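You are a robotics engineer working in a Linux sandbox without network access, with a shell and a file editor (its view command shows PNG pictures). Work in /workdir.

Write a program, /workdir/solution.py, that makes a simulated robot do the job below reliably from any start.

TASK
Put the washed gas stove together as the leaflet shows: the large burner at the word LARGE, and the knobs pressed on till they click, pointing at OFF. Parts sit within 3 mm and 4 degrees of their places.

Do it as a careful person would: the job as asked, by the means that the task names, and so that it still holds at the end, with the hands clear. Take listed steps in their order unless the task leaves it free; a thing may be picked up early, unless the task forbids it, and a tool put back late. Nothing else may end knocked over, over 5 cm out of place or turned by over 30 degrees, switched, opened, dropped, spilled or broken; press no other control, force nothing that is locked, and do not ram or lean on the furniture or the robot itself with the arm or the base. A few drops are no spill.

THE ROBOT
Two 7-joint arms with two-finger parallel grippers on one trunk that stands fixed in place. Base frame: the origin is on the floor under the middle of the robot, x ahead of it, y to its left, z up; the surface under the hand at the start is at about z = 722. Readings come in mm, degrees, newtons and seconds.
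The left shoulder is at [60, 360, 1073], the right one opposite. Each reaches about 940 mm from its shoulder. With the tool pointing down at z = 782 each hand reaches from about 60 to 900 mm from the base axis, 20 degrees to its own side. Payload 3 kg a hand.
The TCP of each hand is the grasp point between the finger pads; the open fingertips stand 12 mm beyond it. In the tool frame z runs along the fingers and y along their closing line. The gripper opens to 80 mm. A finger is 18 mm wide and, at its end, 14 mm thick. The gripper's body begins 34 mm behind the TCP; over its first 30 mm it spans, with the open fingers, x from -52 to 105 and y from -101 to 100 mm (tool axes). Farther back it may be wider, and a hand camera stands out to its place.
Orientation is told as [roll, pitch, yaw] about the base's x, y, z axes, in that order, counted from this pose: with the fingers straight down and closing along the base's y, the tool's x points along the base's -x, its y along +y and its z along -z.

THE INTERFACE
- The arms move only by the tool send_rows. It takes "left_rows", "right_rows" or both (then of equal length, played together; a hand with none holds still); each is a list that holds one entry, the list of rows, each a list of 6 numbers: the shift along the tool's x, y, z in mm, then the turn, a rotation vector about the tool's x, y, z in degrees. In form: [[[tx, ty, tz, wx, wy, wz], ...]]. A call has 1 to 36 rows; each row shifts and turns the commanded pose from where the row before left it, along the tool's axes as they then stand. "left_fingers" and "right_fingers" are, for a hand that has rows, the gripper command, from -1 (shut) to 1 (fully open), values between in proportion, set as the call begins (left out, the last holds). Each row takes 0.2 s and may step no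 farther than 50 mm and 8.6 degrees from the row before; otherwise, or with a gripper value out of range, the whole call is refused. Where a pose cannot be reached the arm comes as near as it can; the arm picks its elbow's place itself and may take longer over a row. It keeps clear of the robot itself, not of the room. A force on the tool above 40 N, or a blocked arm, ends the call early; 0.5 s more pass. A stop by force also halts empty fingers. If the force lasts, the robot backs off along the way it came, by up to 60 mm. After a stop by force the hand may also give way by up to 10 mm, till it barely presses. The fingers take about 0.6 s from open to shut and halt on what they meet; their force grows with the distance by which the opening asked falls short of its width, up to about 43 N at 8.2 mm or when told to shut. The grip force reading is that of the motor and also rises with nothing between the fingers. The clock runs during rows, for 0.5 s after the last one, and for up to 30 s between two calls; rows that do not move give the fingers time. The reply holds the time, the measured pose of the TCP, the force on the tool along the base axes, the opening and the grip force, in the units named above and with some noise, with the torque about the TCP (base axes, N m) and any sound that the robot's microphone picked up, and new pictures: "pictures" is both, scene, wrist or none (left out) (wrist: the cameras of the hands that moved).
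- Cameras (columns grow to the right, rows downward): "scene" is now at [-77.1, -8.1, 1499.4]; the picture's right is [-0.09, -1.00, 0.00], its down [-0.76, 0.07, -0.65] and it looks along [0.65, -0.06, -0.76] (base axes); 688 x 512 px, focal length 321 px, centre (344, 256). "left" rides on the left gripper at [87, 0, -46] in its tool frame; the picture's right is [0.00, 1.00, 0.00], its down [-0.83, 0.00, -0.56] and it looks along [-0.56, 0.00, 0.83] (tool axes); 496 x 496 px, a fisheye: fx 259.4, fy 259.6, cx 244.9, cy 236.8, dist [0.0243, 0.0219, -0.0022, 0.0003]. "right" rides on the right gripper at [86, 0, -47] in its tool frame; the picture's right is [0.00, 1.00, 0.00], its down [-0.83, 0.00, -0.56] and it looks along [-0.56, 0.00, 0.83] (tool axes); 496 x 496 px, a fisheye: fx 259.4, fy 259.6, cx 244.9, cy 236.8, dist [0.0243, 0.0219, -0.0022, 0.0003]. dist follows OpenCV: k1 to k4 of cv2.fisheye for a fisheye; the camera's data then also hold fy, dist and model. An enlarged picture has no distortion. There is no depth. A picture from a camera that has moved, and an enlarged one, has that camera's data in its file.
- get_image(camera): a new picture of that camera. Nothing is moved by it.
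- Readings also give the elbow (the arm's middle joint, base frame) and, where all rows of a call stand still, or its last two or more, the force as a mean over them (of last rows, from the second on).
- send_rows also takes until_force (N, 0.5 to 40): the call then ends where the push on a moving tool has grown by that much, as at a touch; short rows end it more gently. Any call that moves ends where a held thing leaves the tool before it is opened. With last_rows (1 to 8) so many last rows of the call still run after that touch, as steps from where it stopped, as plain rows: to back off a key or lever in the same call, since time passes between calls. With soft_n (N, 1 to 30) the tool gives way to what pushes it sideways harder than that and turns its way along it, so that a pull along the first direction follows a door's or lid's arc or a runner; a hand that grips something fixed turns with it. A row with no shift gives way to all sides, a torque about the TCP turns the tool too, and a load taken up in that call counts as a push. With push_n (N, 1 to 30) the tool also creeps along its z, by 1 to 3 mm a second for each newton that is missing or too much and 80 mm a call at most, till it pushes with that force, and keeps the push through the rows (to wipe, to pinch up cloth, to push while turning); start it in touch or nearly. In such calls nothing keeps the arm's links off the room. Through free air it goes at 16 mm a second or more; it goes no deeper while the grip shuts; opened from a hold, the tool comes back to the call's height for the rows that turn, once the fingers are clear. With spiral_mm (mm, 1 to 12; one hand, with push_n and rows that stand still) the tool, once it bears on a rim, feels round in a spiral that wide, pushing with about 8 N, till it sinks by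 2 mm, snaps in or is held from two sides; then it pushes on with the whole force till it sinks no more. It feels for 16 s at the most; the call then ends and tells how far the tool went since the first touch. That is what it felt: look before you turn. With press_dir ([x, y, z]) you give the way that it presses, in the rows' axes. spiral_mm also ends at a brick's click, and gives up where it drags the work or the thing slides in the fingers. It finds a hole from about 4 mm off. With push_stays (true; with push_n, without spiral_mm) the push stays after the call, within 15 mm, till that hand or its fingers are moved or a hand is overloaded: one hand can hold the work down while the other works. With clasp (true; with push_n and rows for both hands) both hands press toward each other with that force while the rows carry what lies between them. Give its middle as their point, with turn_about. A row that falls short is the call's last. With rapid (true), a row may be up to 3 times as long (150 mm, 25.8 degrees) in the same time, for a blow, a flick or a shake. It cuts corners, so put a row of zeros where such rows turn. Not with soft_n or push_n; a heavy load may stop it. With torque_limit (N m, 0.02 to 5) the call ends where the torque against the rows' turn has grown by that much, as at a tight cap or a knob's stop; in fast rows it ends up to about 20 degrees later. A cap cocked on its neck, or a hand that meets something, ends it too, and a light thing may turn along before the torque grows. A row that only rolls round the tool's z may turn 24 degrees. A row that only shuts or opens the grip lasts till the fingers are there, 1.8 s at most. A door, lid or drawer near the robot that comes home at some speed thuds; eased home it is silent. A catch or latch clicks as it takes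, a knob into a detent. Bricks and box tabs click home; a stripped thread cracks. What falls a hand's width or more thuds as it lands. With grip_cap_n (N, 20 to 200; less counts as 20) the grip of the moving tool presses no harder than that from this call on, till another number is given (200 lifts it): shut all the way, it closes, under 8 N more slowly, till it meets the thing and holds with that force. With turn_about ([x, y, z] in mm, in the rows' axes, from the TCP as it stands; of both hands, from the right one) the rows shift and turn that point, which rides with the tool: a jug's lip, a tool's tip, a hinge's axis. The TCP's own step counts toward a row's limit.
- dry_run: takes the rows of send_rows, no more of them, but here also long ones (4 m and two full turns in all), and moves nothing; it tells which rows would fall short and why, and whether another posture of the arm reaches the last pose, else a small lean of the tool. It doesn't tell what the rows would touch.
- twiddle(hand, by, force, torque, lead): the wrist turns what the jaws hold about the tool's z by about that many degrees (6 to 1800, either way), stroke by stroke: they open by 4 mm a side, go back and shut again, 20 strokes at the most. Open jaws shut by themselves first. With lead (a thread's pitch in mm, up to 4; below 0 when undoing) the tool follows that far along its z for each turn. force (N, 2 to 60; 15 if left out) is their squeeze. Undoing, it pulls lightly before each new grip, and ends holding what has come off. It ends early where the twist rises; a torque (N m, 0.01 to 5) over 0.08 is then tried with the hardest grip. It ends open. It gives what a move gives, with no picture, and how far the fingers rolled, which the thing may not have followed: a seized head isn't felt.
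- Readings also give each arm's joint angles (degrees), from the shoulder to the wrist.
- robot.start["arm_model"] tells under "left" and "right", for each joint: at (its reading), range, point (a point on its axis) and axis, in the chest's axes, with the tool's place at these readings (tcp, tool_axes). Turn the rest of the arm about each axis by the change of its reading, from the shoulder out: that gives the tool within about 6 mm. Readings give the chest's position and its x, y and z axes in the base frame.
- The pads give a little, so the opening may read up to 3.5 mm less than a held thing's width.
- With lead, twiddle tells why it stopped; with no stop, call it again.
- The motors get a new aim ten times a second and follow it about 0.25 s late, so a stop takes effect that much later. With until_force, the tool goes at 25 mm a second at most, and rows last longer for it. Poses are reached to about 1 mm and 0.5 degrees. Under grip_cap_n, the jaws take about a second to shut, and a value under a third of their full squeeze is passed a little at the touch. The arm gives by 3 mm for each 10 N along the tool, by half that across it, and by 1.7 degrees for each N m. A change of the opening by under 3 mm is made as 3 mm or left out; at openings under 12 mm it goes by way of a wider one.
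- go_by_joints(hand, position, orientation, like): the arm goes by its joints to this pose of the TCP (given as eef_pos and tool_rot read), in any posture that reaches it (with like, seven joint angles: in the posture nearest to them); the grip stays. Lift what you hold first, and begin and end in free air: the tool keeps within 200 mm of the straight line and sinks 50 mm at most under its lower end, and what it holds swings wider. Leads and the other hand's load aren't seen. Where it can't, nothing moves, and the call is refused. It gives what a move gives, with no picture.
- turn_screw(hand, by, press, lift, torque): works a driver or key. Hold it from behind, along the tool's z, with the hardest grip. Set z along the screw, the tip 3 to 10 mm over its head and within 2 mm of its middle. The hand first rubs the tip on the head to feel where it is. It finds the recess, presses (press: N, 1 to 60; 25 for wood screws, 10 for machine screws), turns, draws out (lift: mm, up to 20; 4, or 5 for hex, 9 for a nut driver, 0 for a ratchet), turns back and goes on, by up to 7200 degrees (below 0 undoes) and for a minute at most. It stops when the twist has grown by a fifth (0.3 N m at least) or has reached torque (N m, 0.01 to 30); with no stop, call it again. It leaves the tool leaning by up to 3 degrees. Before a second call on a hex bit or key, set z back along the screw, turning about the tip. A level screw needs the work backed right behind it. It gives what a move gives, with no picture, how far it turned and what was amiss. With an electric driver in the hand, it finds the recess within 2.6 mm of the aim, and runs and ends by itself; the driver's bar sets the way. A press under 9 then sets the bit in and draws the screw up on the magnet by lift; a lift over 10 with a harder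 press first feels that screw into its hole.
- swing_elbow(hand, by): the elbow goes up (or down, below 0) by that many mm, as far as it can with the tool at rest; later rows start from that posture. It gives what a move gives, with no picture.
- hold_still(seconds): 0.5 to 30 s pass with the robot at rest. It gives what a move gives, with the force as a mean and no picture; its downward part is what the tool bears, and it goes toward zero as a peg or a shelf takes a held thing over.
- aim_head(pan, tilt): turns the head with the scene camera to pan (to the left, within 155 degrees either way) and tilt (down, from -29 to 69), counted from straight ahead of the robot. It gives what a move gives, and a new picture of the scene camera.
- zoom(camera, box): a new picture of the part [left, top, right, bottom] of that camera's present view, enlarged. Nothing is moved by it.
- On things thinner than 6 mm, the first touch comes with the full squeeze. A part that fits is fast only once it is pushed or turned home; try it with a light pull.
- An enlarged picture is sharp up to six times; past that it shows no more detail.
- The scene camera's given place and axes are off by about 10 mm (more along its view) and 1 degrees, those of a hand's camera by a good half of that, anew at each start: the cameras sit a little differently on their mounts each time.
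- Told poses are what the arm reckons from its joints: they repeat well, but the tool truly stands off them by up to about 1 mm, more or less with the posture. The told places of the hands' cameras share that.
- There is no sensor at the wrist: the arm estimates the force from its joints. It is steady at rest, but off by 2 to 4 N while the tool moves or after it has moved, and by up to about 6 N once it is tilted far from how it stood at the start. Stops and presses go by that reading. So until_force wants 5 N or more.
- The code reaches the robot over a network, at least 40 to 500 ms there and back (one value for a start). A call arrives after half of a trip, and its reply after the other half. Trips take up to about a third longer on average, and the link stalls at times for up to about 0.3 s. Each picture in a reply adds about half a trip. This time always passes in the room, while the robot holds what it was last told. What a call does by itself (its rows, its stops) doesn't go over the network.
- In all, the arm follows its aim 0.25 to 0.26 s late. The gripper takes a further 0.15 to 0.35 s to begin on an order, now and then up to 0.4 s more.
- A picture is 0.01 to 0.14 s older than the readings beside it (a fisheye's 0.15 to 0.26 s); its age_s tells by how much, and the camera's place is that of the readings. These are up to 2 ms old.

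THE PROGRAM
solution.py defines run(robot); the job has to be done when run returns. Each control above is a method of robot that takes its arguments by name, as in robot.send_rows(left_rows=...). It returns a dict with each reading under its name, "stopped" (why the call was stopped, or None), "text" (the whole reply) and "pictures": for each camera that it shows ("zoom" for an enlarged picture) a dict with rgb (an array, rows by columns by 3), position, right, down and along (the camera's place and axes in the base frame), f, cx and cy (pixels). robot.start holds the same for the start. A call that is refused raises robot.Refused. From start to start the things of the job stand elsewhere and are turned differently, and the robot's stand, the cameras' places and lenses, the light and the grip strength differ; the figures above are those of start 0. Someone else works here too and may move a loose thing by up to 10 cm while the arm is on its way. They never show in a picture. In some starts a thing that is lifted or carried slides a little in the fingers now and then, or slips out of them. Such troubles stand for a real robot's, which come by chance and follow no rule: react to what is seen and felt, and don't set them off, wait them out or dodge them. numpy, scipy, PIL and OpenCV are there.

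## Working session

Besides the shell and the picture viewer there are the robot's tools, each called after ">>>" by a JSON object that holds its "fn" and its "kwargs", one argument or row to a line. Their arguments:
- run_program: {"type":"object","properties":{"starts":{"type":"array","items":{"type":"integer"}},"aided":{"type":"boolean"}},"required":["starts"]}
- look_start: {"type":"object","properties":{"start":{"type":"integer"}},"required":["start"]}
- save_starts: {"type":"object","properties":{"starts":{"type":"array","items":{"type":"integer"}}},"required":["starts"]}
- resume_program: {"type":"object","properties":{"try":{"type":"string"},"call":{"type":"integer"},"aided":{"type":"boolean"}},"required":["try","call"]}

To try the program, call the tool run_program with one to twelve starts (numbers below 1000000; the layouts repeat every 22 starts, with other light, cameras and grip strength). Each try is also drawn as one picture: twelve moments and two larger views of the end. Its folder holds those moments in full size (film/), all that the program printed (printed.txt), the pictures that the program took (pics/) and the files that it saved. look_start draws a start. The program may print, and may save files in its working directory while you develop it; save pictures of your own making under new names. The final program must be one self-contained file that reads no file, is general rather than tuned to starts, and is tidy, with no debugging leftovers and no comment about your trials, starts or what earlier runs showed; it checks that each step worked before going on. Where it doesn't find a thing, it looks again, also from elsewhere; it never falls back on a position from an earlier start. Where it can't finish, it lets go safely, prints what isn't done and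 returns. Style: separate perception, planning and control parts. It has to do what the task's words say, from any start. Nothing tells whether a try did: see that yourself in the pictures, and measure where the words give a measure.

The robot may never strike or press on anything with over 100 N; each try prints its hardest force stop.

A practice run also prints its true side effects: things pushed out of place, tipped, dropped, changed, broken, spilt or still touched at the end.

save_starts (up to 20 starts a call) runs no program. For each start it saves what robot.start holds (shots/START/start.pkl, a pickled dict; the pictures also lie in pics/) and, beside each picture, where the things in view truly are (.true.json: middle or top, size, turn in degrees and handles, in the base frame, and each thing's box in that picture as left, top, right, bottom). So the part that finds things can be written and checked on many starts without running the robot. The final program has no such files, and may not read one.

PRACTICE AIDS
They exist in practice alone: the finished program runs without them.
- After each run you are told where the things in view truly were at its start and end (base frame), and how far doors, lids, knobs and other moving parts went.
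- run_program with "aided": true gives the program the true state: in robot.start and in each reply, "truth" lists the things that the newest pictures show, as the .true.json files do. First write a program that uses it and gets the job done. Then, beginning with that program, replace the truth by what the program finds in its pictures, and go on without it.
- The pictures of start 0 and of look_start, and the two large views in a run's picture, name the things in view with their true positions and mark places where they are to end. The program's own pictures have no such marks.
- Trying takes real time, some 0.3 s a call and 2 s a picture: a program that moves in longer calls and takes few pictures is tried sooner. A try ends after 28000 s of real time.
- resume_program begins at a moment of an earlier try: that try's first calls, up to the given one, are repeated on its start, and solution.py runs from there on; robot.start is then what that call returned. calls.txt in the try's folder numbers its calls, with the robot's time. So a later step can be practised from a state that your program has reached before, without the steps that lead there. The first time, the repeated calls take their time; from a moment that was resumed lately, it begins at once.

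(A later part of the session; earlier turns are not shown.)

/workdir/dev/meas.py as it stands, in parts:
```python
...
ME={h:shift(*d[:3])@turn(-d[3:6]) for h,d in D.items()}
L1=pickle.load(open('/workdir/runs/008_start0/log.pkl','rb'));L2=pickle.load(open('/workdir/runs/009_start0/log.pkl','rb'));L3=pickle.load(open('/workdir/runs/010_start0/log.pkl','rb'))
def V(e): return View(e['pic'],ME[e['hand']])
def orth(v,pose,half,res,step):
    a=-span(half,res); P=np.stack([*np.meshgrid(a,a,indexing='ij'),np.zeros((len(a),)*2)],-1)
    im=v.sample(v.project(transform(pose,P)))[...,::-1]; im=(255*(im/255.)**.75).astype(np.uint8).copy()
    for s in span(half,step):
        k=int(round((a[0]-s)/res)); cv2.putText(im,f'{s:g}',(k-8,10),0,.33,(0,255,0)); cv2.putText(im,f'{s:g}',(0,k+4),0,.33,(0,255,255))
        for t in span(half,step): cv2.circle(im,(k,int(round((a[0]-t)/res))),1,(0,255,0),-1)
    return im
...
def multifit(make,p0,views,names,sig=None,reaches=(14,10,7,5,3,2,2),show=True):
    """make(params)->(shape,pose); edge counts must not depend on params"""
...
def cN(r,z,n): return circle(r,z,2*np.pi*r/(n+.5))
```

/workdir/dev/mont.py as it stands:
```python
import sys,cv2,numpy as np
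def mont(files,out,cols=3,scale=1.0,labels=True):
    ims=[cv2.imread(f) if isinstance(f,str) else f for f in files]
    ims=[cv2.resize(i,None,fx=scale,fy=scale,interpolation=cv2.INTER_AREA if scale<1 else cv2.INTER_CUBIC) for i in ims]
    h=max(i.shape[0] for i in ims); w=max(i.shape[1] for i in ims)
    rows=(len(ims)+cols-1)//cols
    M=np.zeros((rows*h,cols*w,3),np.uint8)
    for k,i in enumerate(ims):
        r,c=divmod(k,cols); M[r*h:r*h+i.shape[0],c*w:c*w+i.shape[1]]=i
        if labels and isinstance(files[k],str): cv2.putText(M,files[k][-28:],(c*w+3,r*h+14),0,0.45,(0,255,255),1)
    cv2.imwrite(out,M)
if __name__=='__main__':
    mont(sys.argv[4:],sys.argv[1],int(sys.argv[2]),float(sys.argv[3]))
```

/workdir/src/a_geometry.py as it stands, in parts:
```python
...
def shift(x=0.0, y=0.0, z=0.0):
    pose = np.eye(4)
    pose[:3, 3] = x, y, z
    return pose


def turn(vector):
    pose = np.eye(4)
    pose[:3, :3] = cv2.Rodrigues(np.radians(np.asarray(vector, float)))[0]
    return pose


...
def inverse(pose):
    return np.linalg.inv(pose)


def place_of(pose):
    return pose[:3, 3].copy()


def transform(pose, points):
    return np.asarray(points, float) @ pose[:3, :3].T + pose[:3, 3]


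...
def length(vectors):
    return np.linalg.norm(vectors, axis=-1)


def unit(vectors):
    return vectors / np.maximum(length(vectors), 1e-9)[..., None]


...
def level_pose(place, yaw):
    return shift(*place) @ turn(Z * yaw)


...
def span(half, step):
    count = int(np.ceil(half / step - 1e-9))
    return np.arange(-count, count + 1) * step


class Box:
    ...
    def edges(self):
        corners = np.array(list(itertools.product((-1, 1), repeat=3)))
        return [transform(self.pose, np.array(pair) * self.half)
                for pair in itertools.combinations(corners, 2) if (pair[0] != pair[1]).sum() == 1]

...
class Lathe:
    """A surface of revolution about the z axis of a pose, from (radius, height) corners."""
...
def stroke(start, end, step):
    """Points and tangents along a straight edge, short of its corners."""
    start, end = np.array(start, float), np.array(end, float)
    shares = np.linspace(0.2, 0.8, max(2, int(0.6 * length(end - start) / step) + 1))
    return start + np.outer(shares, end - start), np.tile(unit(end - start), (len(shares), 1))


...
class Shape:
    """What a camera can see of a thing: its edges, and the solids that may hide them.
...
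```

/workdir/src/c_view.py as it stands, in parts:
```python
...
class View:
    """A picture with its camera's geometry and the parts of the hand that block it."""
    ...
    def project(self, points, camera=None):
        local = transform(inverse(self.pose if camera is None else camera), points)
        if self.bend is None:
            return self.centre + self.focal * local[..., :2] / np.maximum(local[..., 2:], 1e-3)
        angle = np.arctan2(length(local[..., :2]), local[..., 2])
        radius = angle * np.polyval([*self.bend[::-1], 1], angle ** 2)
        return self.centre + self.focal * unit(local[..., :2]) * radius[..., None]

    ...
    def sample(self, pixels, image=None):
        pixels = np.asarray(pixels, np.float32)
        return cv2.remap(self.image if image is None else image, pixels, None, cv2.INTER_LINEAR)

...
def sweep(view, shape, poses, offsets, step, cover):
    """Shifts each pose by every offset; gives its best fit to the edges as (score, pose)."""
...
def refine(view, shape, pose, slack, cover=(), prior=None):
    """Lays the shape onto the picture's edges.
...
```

View /workdir/dev/m0.png

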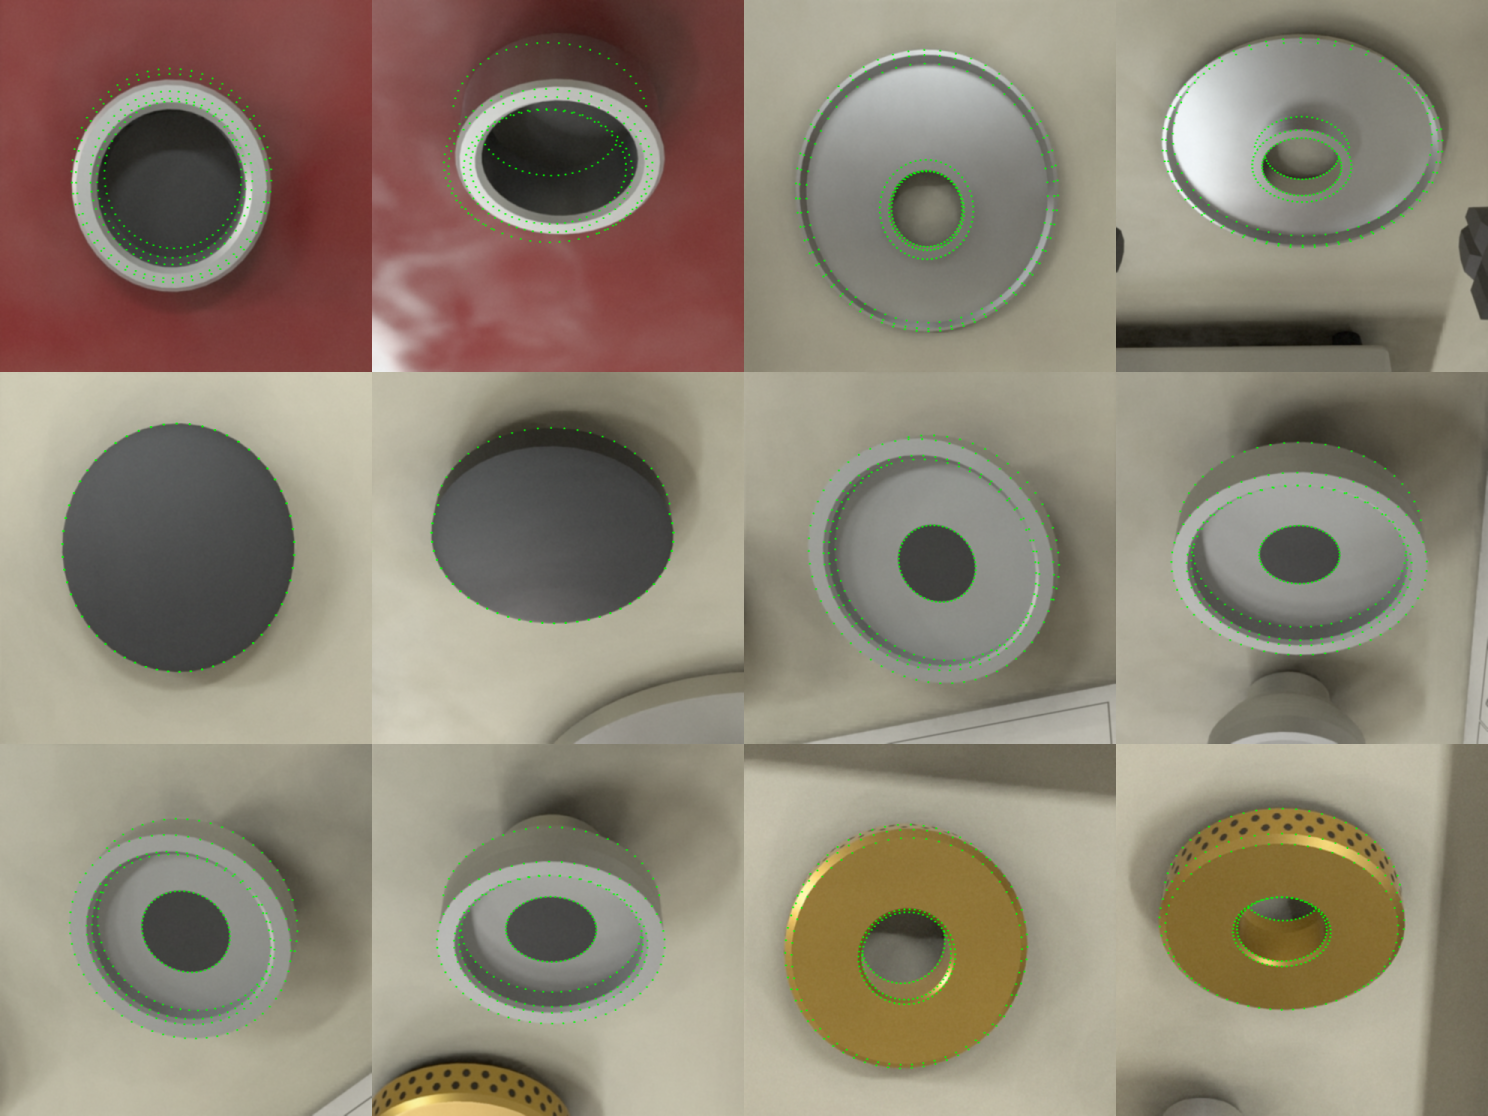

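```bash
cd /workdir/dev; cat >> meas.py <<'E'
import copy
def shiftfit(make,p0,views,names,sig):
    """each view first gets its own level shift"""
    p=np.array(p0,float); views=[copy.copy(v) for v in views]; tot=np.zeros((len(views),3))
    for it in range(3):
        sh,pose=make(p)
        for k,v in enumerate(views):
            q=pose
            if it==0:
                a=span(4,.25); off=np.array([[i,j,0] for i in a for j in a]); q=sweep(v,sh,[pose],off,.25,[])[0][1]
            q=refine(v,sh,q,[5,5,0,0,0,0]).pose; d=place_of(q)-place_of(pose); tot[k]+=d
            v.pose=shift(*-d)@v.pose; v.eye=place_of(v.pose)
        p,ims=multifit(make,p,views,names if it==2 else '',sig,reaches=(6,4,3,2))
    # triangulate the origin
    o=place_of(make(p)[1]); A=0;b=0
    for v,d in zip(views,tot):
        r=unit(o-v.eye); M=np.eye(3)-np.outer(r,r); A=A+M; b=b+M@(o+d)
    print('   origin',np.linalg.solve(A,b),'in stove',transform(inverse(level_pose([437.228,-42.016,794.3],2.26)),np.linalg.solve(A,b)))
    return p,ims
E
cat > t.py <<'E'
from meas import *
L4=pickle.load(open('/workdir/runs/011_start0/log.pkl','rb'))
def views(tag): return [V(e) for e in L4 if e['tag']==tag],[e['Q'] for e in L4 if e['tag']==tag][0]
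out=[]
S=level_pose([437.228,-42.016,794.3],2.26)
for t in('socket','socket1','socket2'):
    vs,Q=views(t)
    def make(p):
        R,h,c,r,ci,fl=p; pr=[(R,0),(R,h-c),(R-c,h),(r+ci,h),(r,h-ci),(r,fl),(0,fl)]
        return Shape([cN(*pr[i],60) for i in range(6)],[Lathe(pr)]),shift(Q[0],Q[1],794.3+20-h)
    p,ims=shiftfit(make,[21,20,1,15.6,1.3,4],vs,'R h c r ci fl',[.3]*6)
out+=ims[:1]+ims[2:3]
for idx in((27,28,29,30),(62,63,64,65)):
    def make(p):
        R,h,r,H,c,tx,bx,w=p; pr=[(R,0),(R,h),(r,h),(r,H-c),(r-c,H),(0,H)]; T=[(tx,0,0),(bx,w,0),(bx,-w,0)]
        return Shape([cN(*pr[i],40) for i in (0,1,3,4)]+[stroke(T[i],T[i-1],length(np.subtract(T[i],T[i-1]))/12.1) for i in range(3)],[Lathe(pr)]),S@shift(-31.5)
    p,ims=shiftfit(make,[11,3,3,17,1,21.5,28,3.3],[V(L2[i]) for i in idx],'R h r H c tx bx w',[.3]*8)
out+=ims[1:3]
vs,Q=views('knob'); vs+=[V(L1[14]),V(L1[15])]
def make(p):
    yaw,R,a,r,b,l,w,h,s0,s1,sw,sh=p; pr=[(0,0),(R,0),(R,a),(r,b),(0,b)]; B=Box((-l,-w,b),(l,w,h)); T=[(s0,-sw,sh),(s1,-sw,sh),(s1,sw,sh),(s0,sw,sh)]
    return Shape([cN(*pr[i],60) for i in (1,2,3)]+[stroke(*e,length(e[0]-e[1])/10.1) for e in B.edges() if e[:,2].max()>b+1]+[stroke(T[i],T[i-1],length(np.subtract(T[i],T[i-1]))/12.1) for i in range(4)],[Lathe(pr),B]),level_pose([364,-636,722.4],yaw)
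p,ims=shiftfit(make,[-6,19,7,16.5,15,16.8,5.3,28.7,2,16,1.7,29.2],vs,'yaw R a r b l w h s0 s1 sw sh',[1]+[.3]*11); out+=ims[:4]
vs,Q=views('sup')
def make(p):
    yaw,R,r,h,p0,p1,z0,z1,t,q0,q1=p; pr=[(R,0),(R,h),(r,h),(r,0),(R,0)]
    B=[Box(lo,hi,turn(Z*a)) for a in(0,90,180,270) for lo,hi in(((p0,-t,z0),(p1,t,z1)),((q0,-t,h),(q1,t,z0)))]
    return Shape([cN(*pr[i],60) for i in range(4)]+[stroke(*e,length(e[0]-e[1])/6.1) for b in B for e in b.edges()],[Lathe(pr),*B],True),level_pose([611,-476,722.4],yaw)
p,ims=shiftfit(make,[-33,69,61,8,36,68,47,62,2.5,61,68],vs,'yaw R r h p0 p1 z0 z1 t q0 q1',[1]+[.3]*10); out+=ims[:4]
mont(out,'m0.png',4,.75)
E
python3 t.py | grep -v '^ |'
```

```text
R=20.16 h=21.33 c=0.07 r=15.44 ci=0.82 fl=6.68 | med 0.7
   origin [489.4  150.11 788.74] in stove [ 59.71 189.92  -5.56]
R=20.07 h=21.29 c=-0.00 r=15.43 ci=0.83 fl=6.86 | med 0.63
   origin [581.09 -36.51 788.62] in stove [143.96  -0.17  -5.68]
R=20.62 h=19.62 c=1.34 r=15.30 ci=1.56 fl=3.94 | med 0.71
   origin [ 504.61 -229.99  791.53] in stove [  59.92 -190.49   -2.77]
R=10.83 h=3.06 r=2.94 H=16.97 c=0.99 tx=21.09 bx=28.20 w=3.18 | med 0.15
   origin [405.48 -43.43 791.85] in stove [-31.78  -0.16  -2.45]
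R=10.93 h=2.93 r=2.97 H=16.99 c=1.01 tx=21.61 bx=28.68 w=3.11 | med 0.14
   origin [405.78 -43.6  793.14] in stove [-31.49  -0.34  -1.16]
yaw=-5.95 R=19.28 a=5.69 r=16.95 b=14.85 l=16.83 w=5.88 h=28.17 s0=2.15 s1=15.78 sw=1.67 sh=29.46 | med 0.35
   origin [ 363.51 -636.03  722.06] in stove [ -97.09 -590.65  -72.24]
yaw=-33.14 R=69.92 r=63.48 h=9.60 p0=38.55 p1=68.44 z0=44.75 z1=62.33 t=2.16 q0=61.97 q1=68.69 | med 0.27
   origin [ 611.38 -476.18  721.32] in stove [ 156.9  -440.69  -72.98]
```

View /workdir/dev/m0.png

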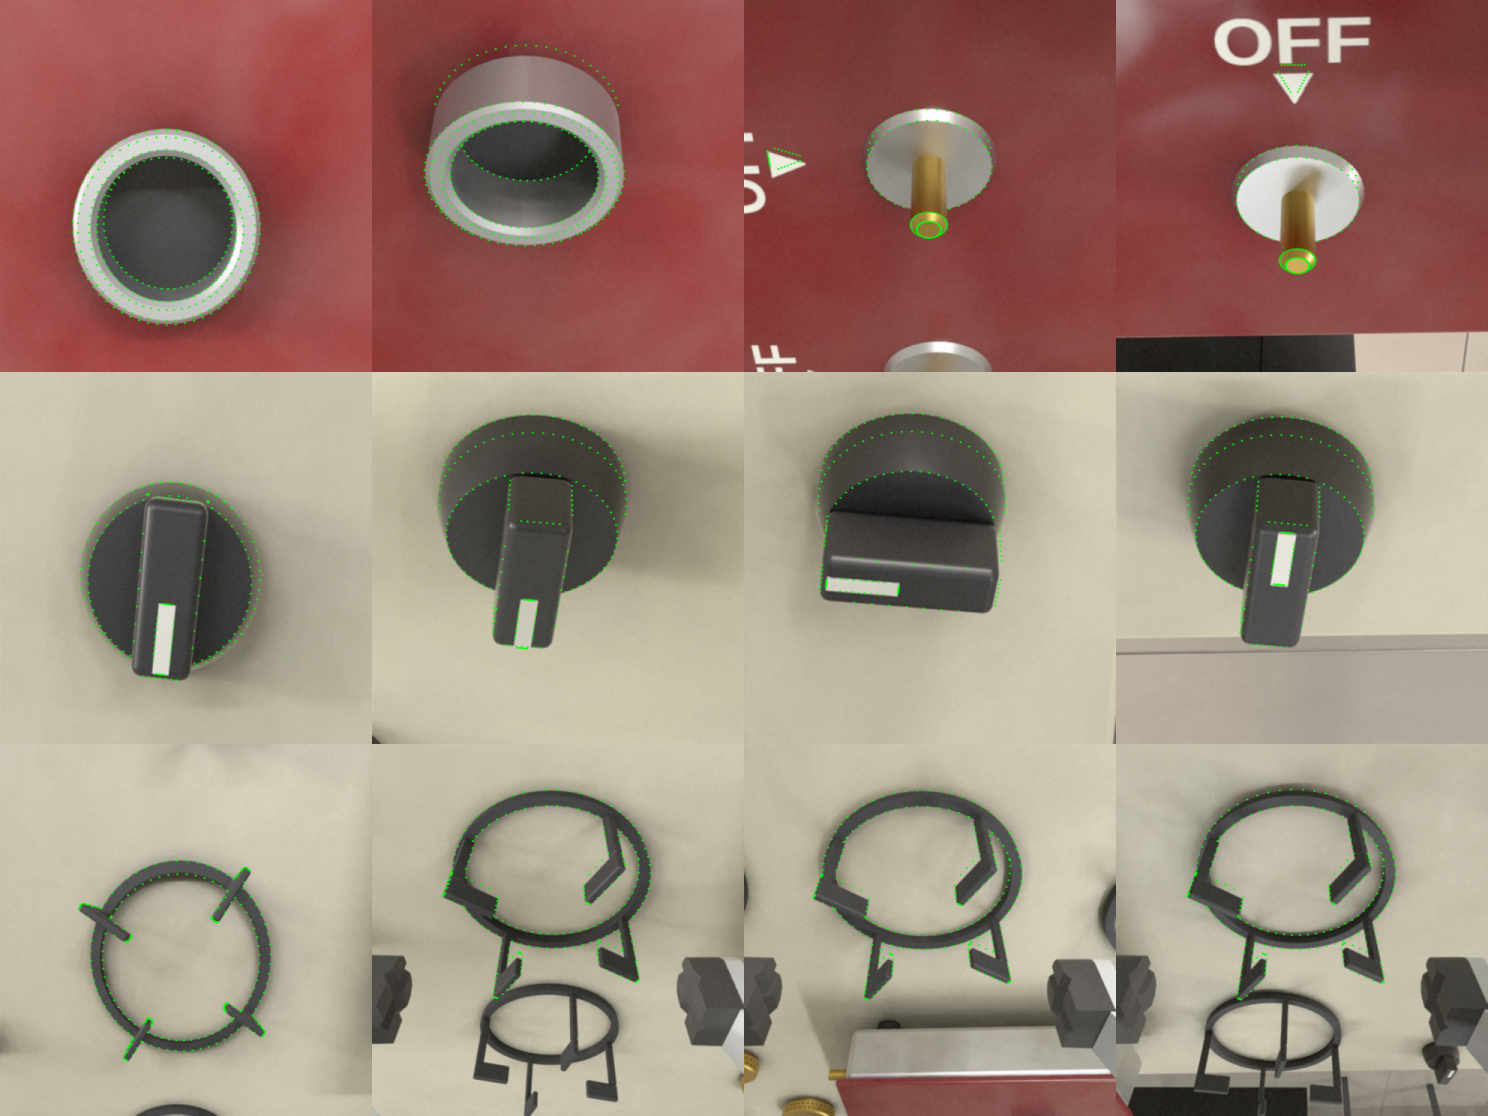

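```bash
cd /workdir/dev; sed -i 's/794.3+20-h/(793.6 if t!="socket2" else 794.5)+16.5-h/; s/\[21,20,1,15.6,1.3,4\]/[20.6,16.5,1,15.6,1.2,1.5]/; s/\[11,3,3,17,1,21.5,28,3.3\]/[11,2,3,16,1,21.5,28.5,3.2]/; s/T=\[(tx,0,0),(bx,w,0),(bx,-w,0)\]/T=[(tx,0,tz),(bx,w,tz),(bx,-w,tz)]/; s/tx,bx,w=p/tx,bx,w,tz=p/; s/28.5,3.2\]/28.5,3.2,.3]/; s/tx bx w.,\[.3\]\*8/tx bx w tz'"'"',[.3]*9/; s/\[-33,69,61,8,36,68,47,62,2.5,61,68\]/[-33,69,62,8,36,68,47,62,2.5,61,68]/' t.py; sed -i 's/p,ims=multifit(make,p,views,names if it==2 else .., *sig,reaches=(6,4,3,2))/p,ims=multifit(make,p,views,names if it==2 else "",sig,reaches=(4,3,2))/' meas.py; cat >> t.py <<'E'
p,ims=shiftfit(lambda p:(make(p)[0],level_pose([400,-453,722.4],p[0])),[-12,69,62,8,36,68,47,62,2.5,61,68],[V(L1[11]),V(L1[12])],'yaw R r h p0 p1 z0 z1 t q0 q1',[1]+[.3]*10)
mont(out[:4]+ims,'m0.png',3,.9)
E
python3 t.py | grep -v '^ |'
```

```text
R=20.92 h=15.88 c=1.02 r=15.66 ci=1.22 fl=0.27 | med 0.22
   origin [490.13 150.03 793.44] in stove [ 60.43 189.81  -0.86]
R=20.92 h=15.89 c=1.02 r=15.66 ci=1.22 fl=0.30 | med 0.16
   origin [582.4  -36.65 793.41] in stove [145.27  -0.36  -0.89]
R=20.94 h=15.94 c=1.01 r=15.69 ci=1.21 fl=0.35 | med 0.17
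   origin [ 504.95 -229.94  794.26] in stove [  60.26 -190.45   -0.04]
R=10.94 h=1.93 r=2.97 H=15.99 c=1.00 tx=21.46 bx=28.23 w=3.25 tz=0.50 | med 0.13
   origin [405.48 -43.43 793.02] in stove [-31.78  -0.16  -1.28]
R=11.03 h=1.81 r=3.00 H=16.01 c=1.01 tx=21.75 bx=28.51 w=3.30 tz=0.40 | med 0.16
   origin [405.78 -43.61 794.3 ] in stove [-31.49  -0.35  -0.  ]
yaw=-5.91 R=19.09 a=6.99 r=16.87 b=14.90 l=16.74 w=5.85 h=28.83 s0=2.36 s1=16.00 sw=1.66 sh=29.35 | med 0.69
   origin [ 363.36 -636.11  722.09] in stove [ -97.23 -590.72  -72.21]
yaw=-33.14 R=69.73 r=63.35 h=10.21 p0=38.45 p1=68.26 z0=45.27 z1=62.75 t=2.16 q0=61.79 q1=68.49 | med 0.31
   origin [ 611.39 -476.18  720.71] in stove [ 156.91 -440.69  -73.59]
yaw=-11.63 R=69.87 r=63.31 h=9.39 p0=38.46 p1=68.16 z0=46.73 z1=62.27 t=2.36 q0=61.77 q1=68.18 | med 0.3
   origin [ 400.35 -452.79  721.32] in stove [ -53.05 -409.    -72.98]
```

View /workdir/dev/m0.png

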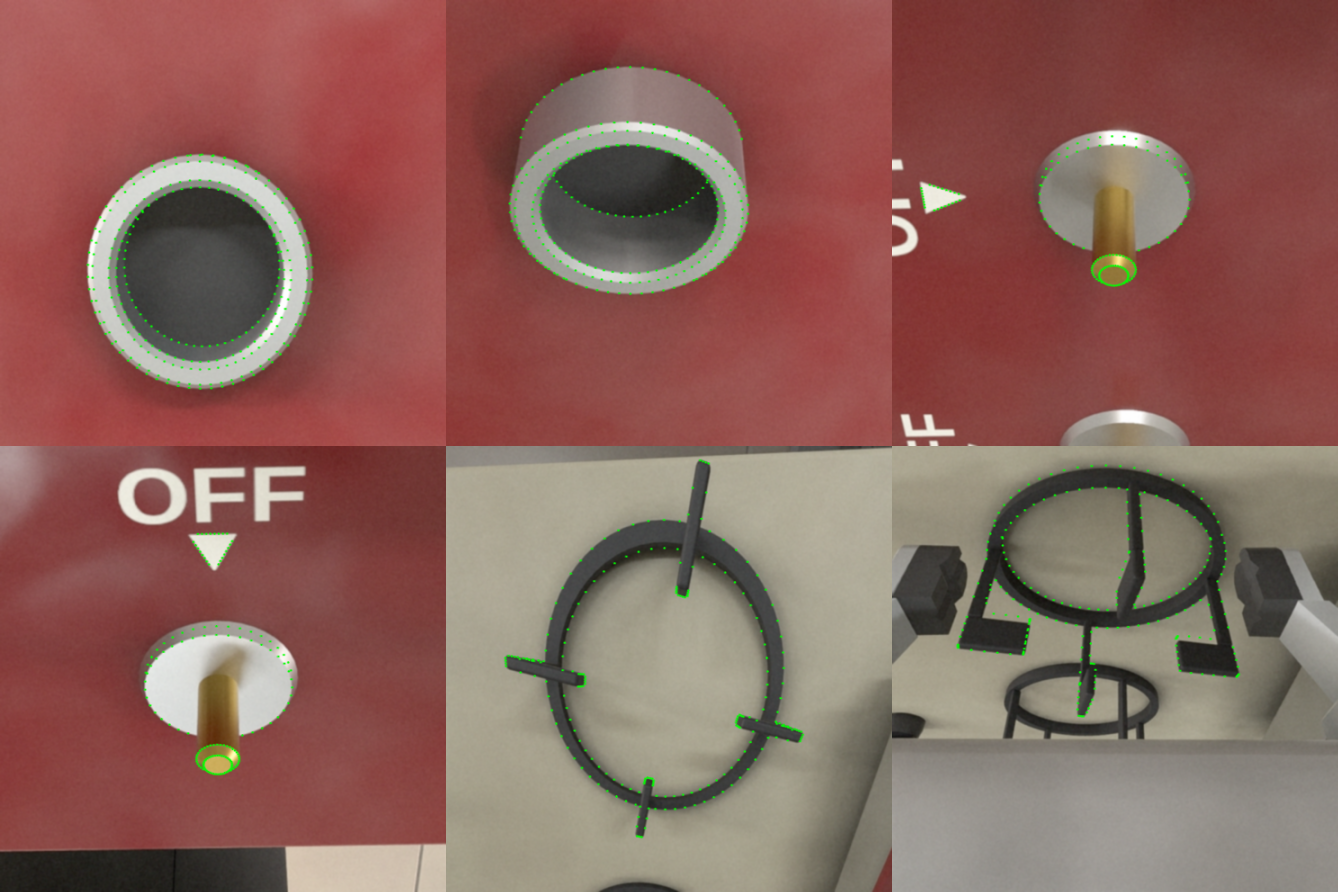

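```bash
cd /workdir/dev; cat > t.py <<'E'
from meas import *
from scipy.optimize import minimize
S=level_pose([437.228,-42.016,794.],2.26)@shift(80.4,-.25,0)
a,b=V(L2[32]),V(L2[67])
def plane(p): return S@shift(p[0],90,-72)@turn(Z*p[1])@turn(Y*(p[2]-90))
G=np.stack([*np.meshgrid(np.arange(10,130,1.5),np.arange(-150,100,1.5)),np.zeros((167,80))],-1)
def cost(p,s):
    P=transform(plane(p),G); A,B=[cv2.GaussianBlur(v.sample(v.project(P))[...,1],(0,0),s) for v in(a,b)]
    return -np.corrcoef(A.ravel(),B.ravel())[0,1]
p=[350,0,18]
for s in(6,2,.7): r=minimize(cost,p,args=(s,),method='Nelder-Mead',options=dict(initial_simplex=p+np.vstack([np.zeros(3),np.eye(3)*2]))); p=r.x; print(p,r.fun)
sc=json=None
import json
c=json.load(open('/workdir/runs/004_start0/pics/004_scene.json')); c['rgb']=cv2.imread('/workdir/runs/004_start0/pics/004_scene.png')[...,::-1]
st=pickle.load(open('/workdir/shots/0/start.pkl','rb'))
ims=[orth(View(st['pictures']['left'],ME['left']),plane(p)@shift(100),240,1,50),orth(View(c),S@shift(0,0,-72),720,3,100)]
for i,T in((17,turn(Y*90)),(19,turn(Y*90)@turn(X*90))):
    e=L1[i]; P=np.eye(4); P[:3,3],P[:3,:3]=e['pose']['right']
    ims.append(orth(V(e),P@shift(0,0,-100)@T,120,.5,20))
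mont(ims,'m0.png',2,1.3)
E
python3 t.py
```

```text
[260.39  -8.25  72.8 ] -0.9618474312168022
[250.57  -6.22  75.39] -0.9112777857187824
[248.82  -7.4   76.33] -0.8808136958537247
```

View /workdir/dev/m0.png

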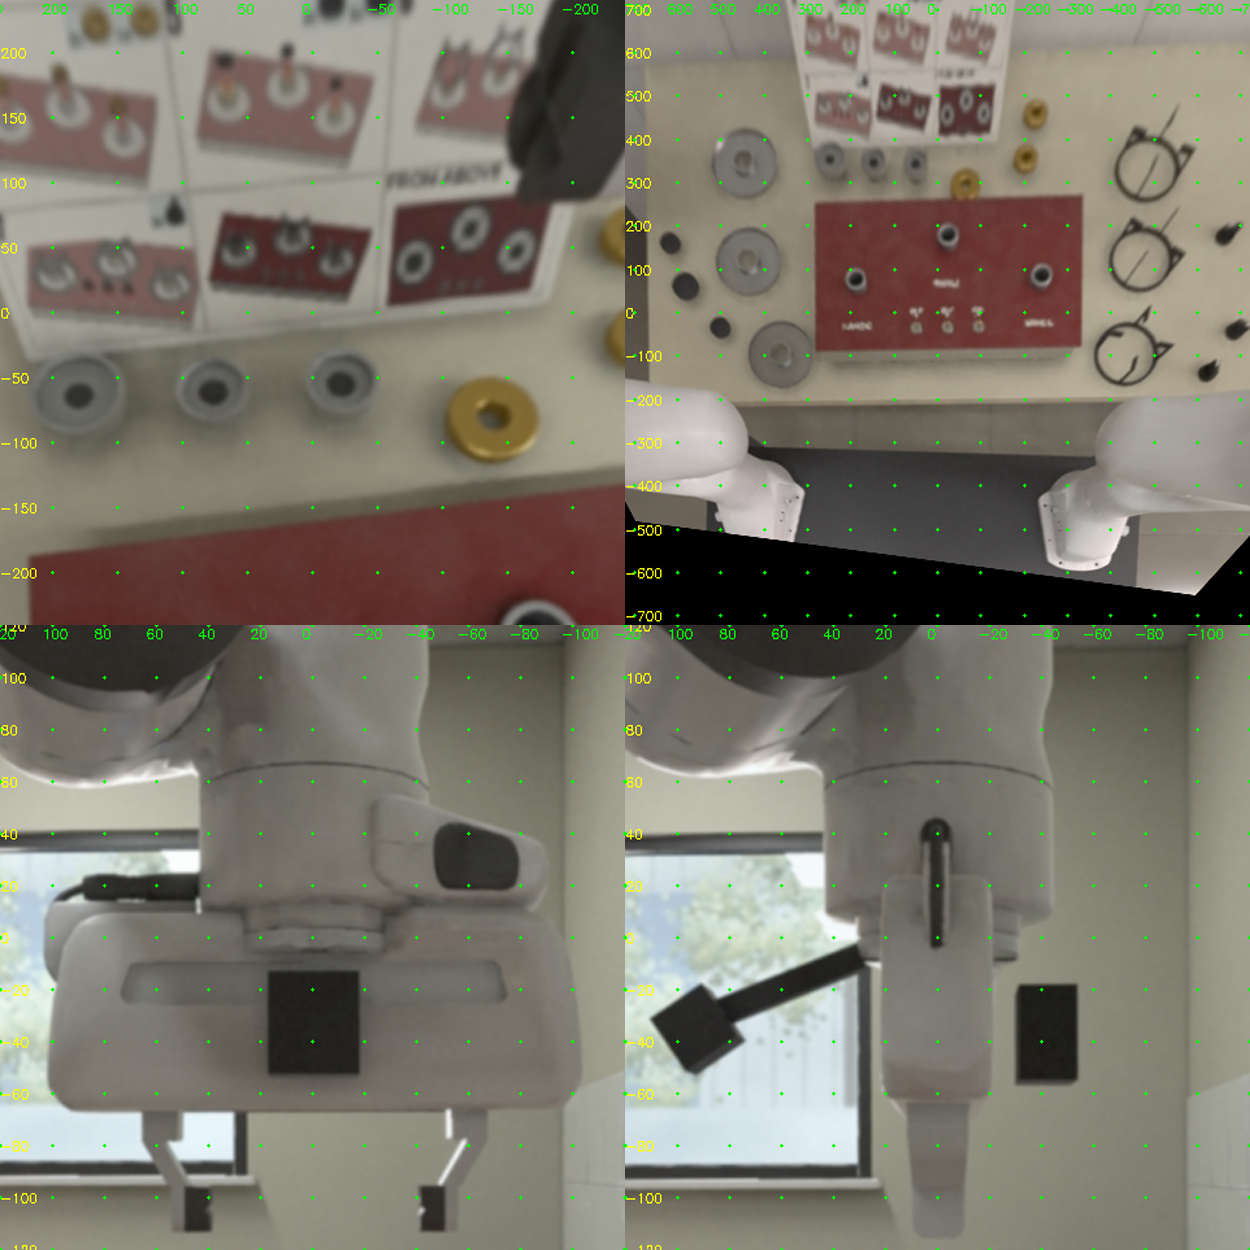

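```bash
cd /workdir/dev; cat > t.py <<'E'
from meas import *
S=level_pose([437.228,-42.016,794.],2.26)@shift(80.4,-.25,0)
st=pickle.load(open('/workdir/shots/0/start.pkl','rb'))
a,b=V(L2[32]),V(L2[67])
def plane(p): return S@shift(p[0],90,-72)@turn(Z*p[1])@turn(Y*(p[2]-90))
G=np.stack([*np.meshgrid(np.arange(10,130,1.5),np.arange(-150,100,1.5)),np.zeros((167,80))],-1)
def cost(p):
    P=transform(plane(p),G); A,B=[v.sample(v.project(P)) for v in(a,b)]
    A,B=[(i[...,0]-i[...,1])/(i[...,0]+i[...,1]+20) for i in(A,B)]
    return -np.corrcoef(A.ravel(),B.ravel())[0,1]
r=sorted((cost(p),p) for p in itertools.product(range(340,362,2),(-1,-.5,0,.5,1),range(6,40,2))); print(r[:3]); p=r[0][1]
import json
c=json.load(open('/workdir/runs/004_start0/pics/004_scene.json')); c['rgb']=cv2.imread('/workdir/runs/004_start0/pics/004_scene.png')[...,::-1]
ims=[orth(View(st['pictures']['left'],ME['left']),plane(p)@shift(150),240,1,50),orth(View(c),plane(p)@shift(150),288,1.2,50)]
for s in (4,9,14,15):
    d=pickle.load(open(f'/workdir/shots/{s}/start.pkl','rb')); z=json.load(open(f'/workdir/shots/{s}/pics/000_scene.true.json'))['things'][0]['foot_top_z'][0]
    ims.append(orth(View(d['pictures']['scene']),shift(800,50,z),480,2,100))
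mont(ims,'m0.png',3,1)
E
python3 t.py
```

```text
[(np.float64(-0.9612123032420367), (342, 0, 30)), (np.float64(-0.9606969970570153), (342, 0.5, 30)), (np.float64(-0.9602489415955947), (340, 0, 32))]
```

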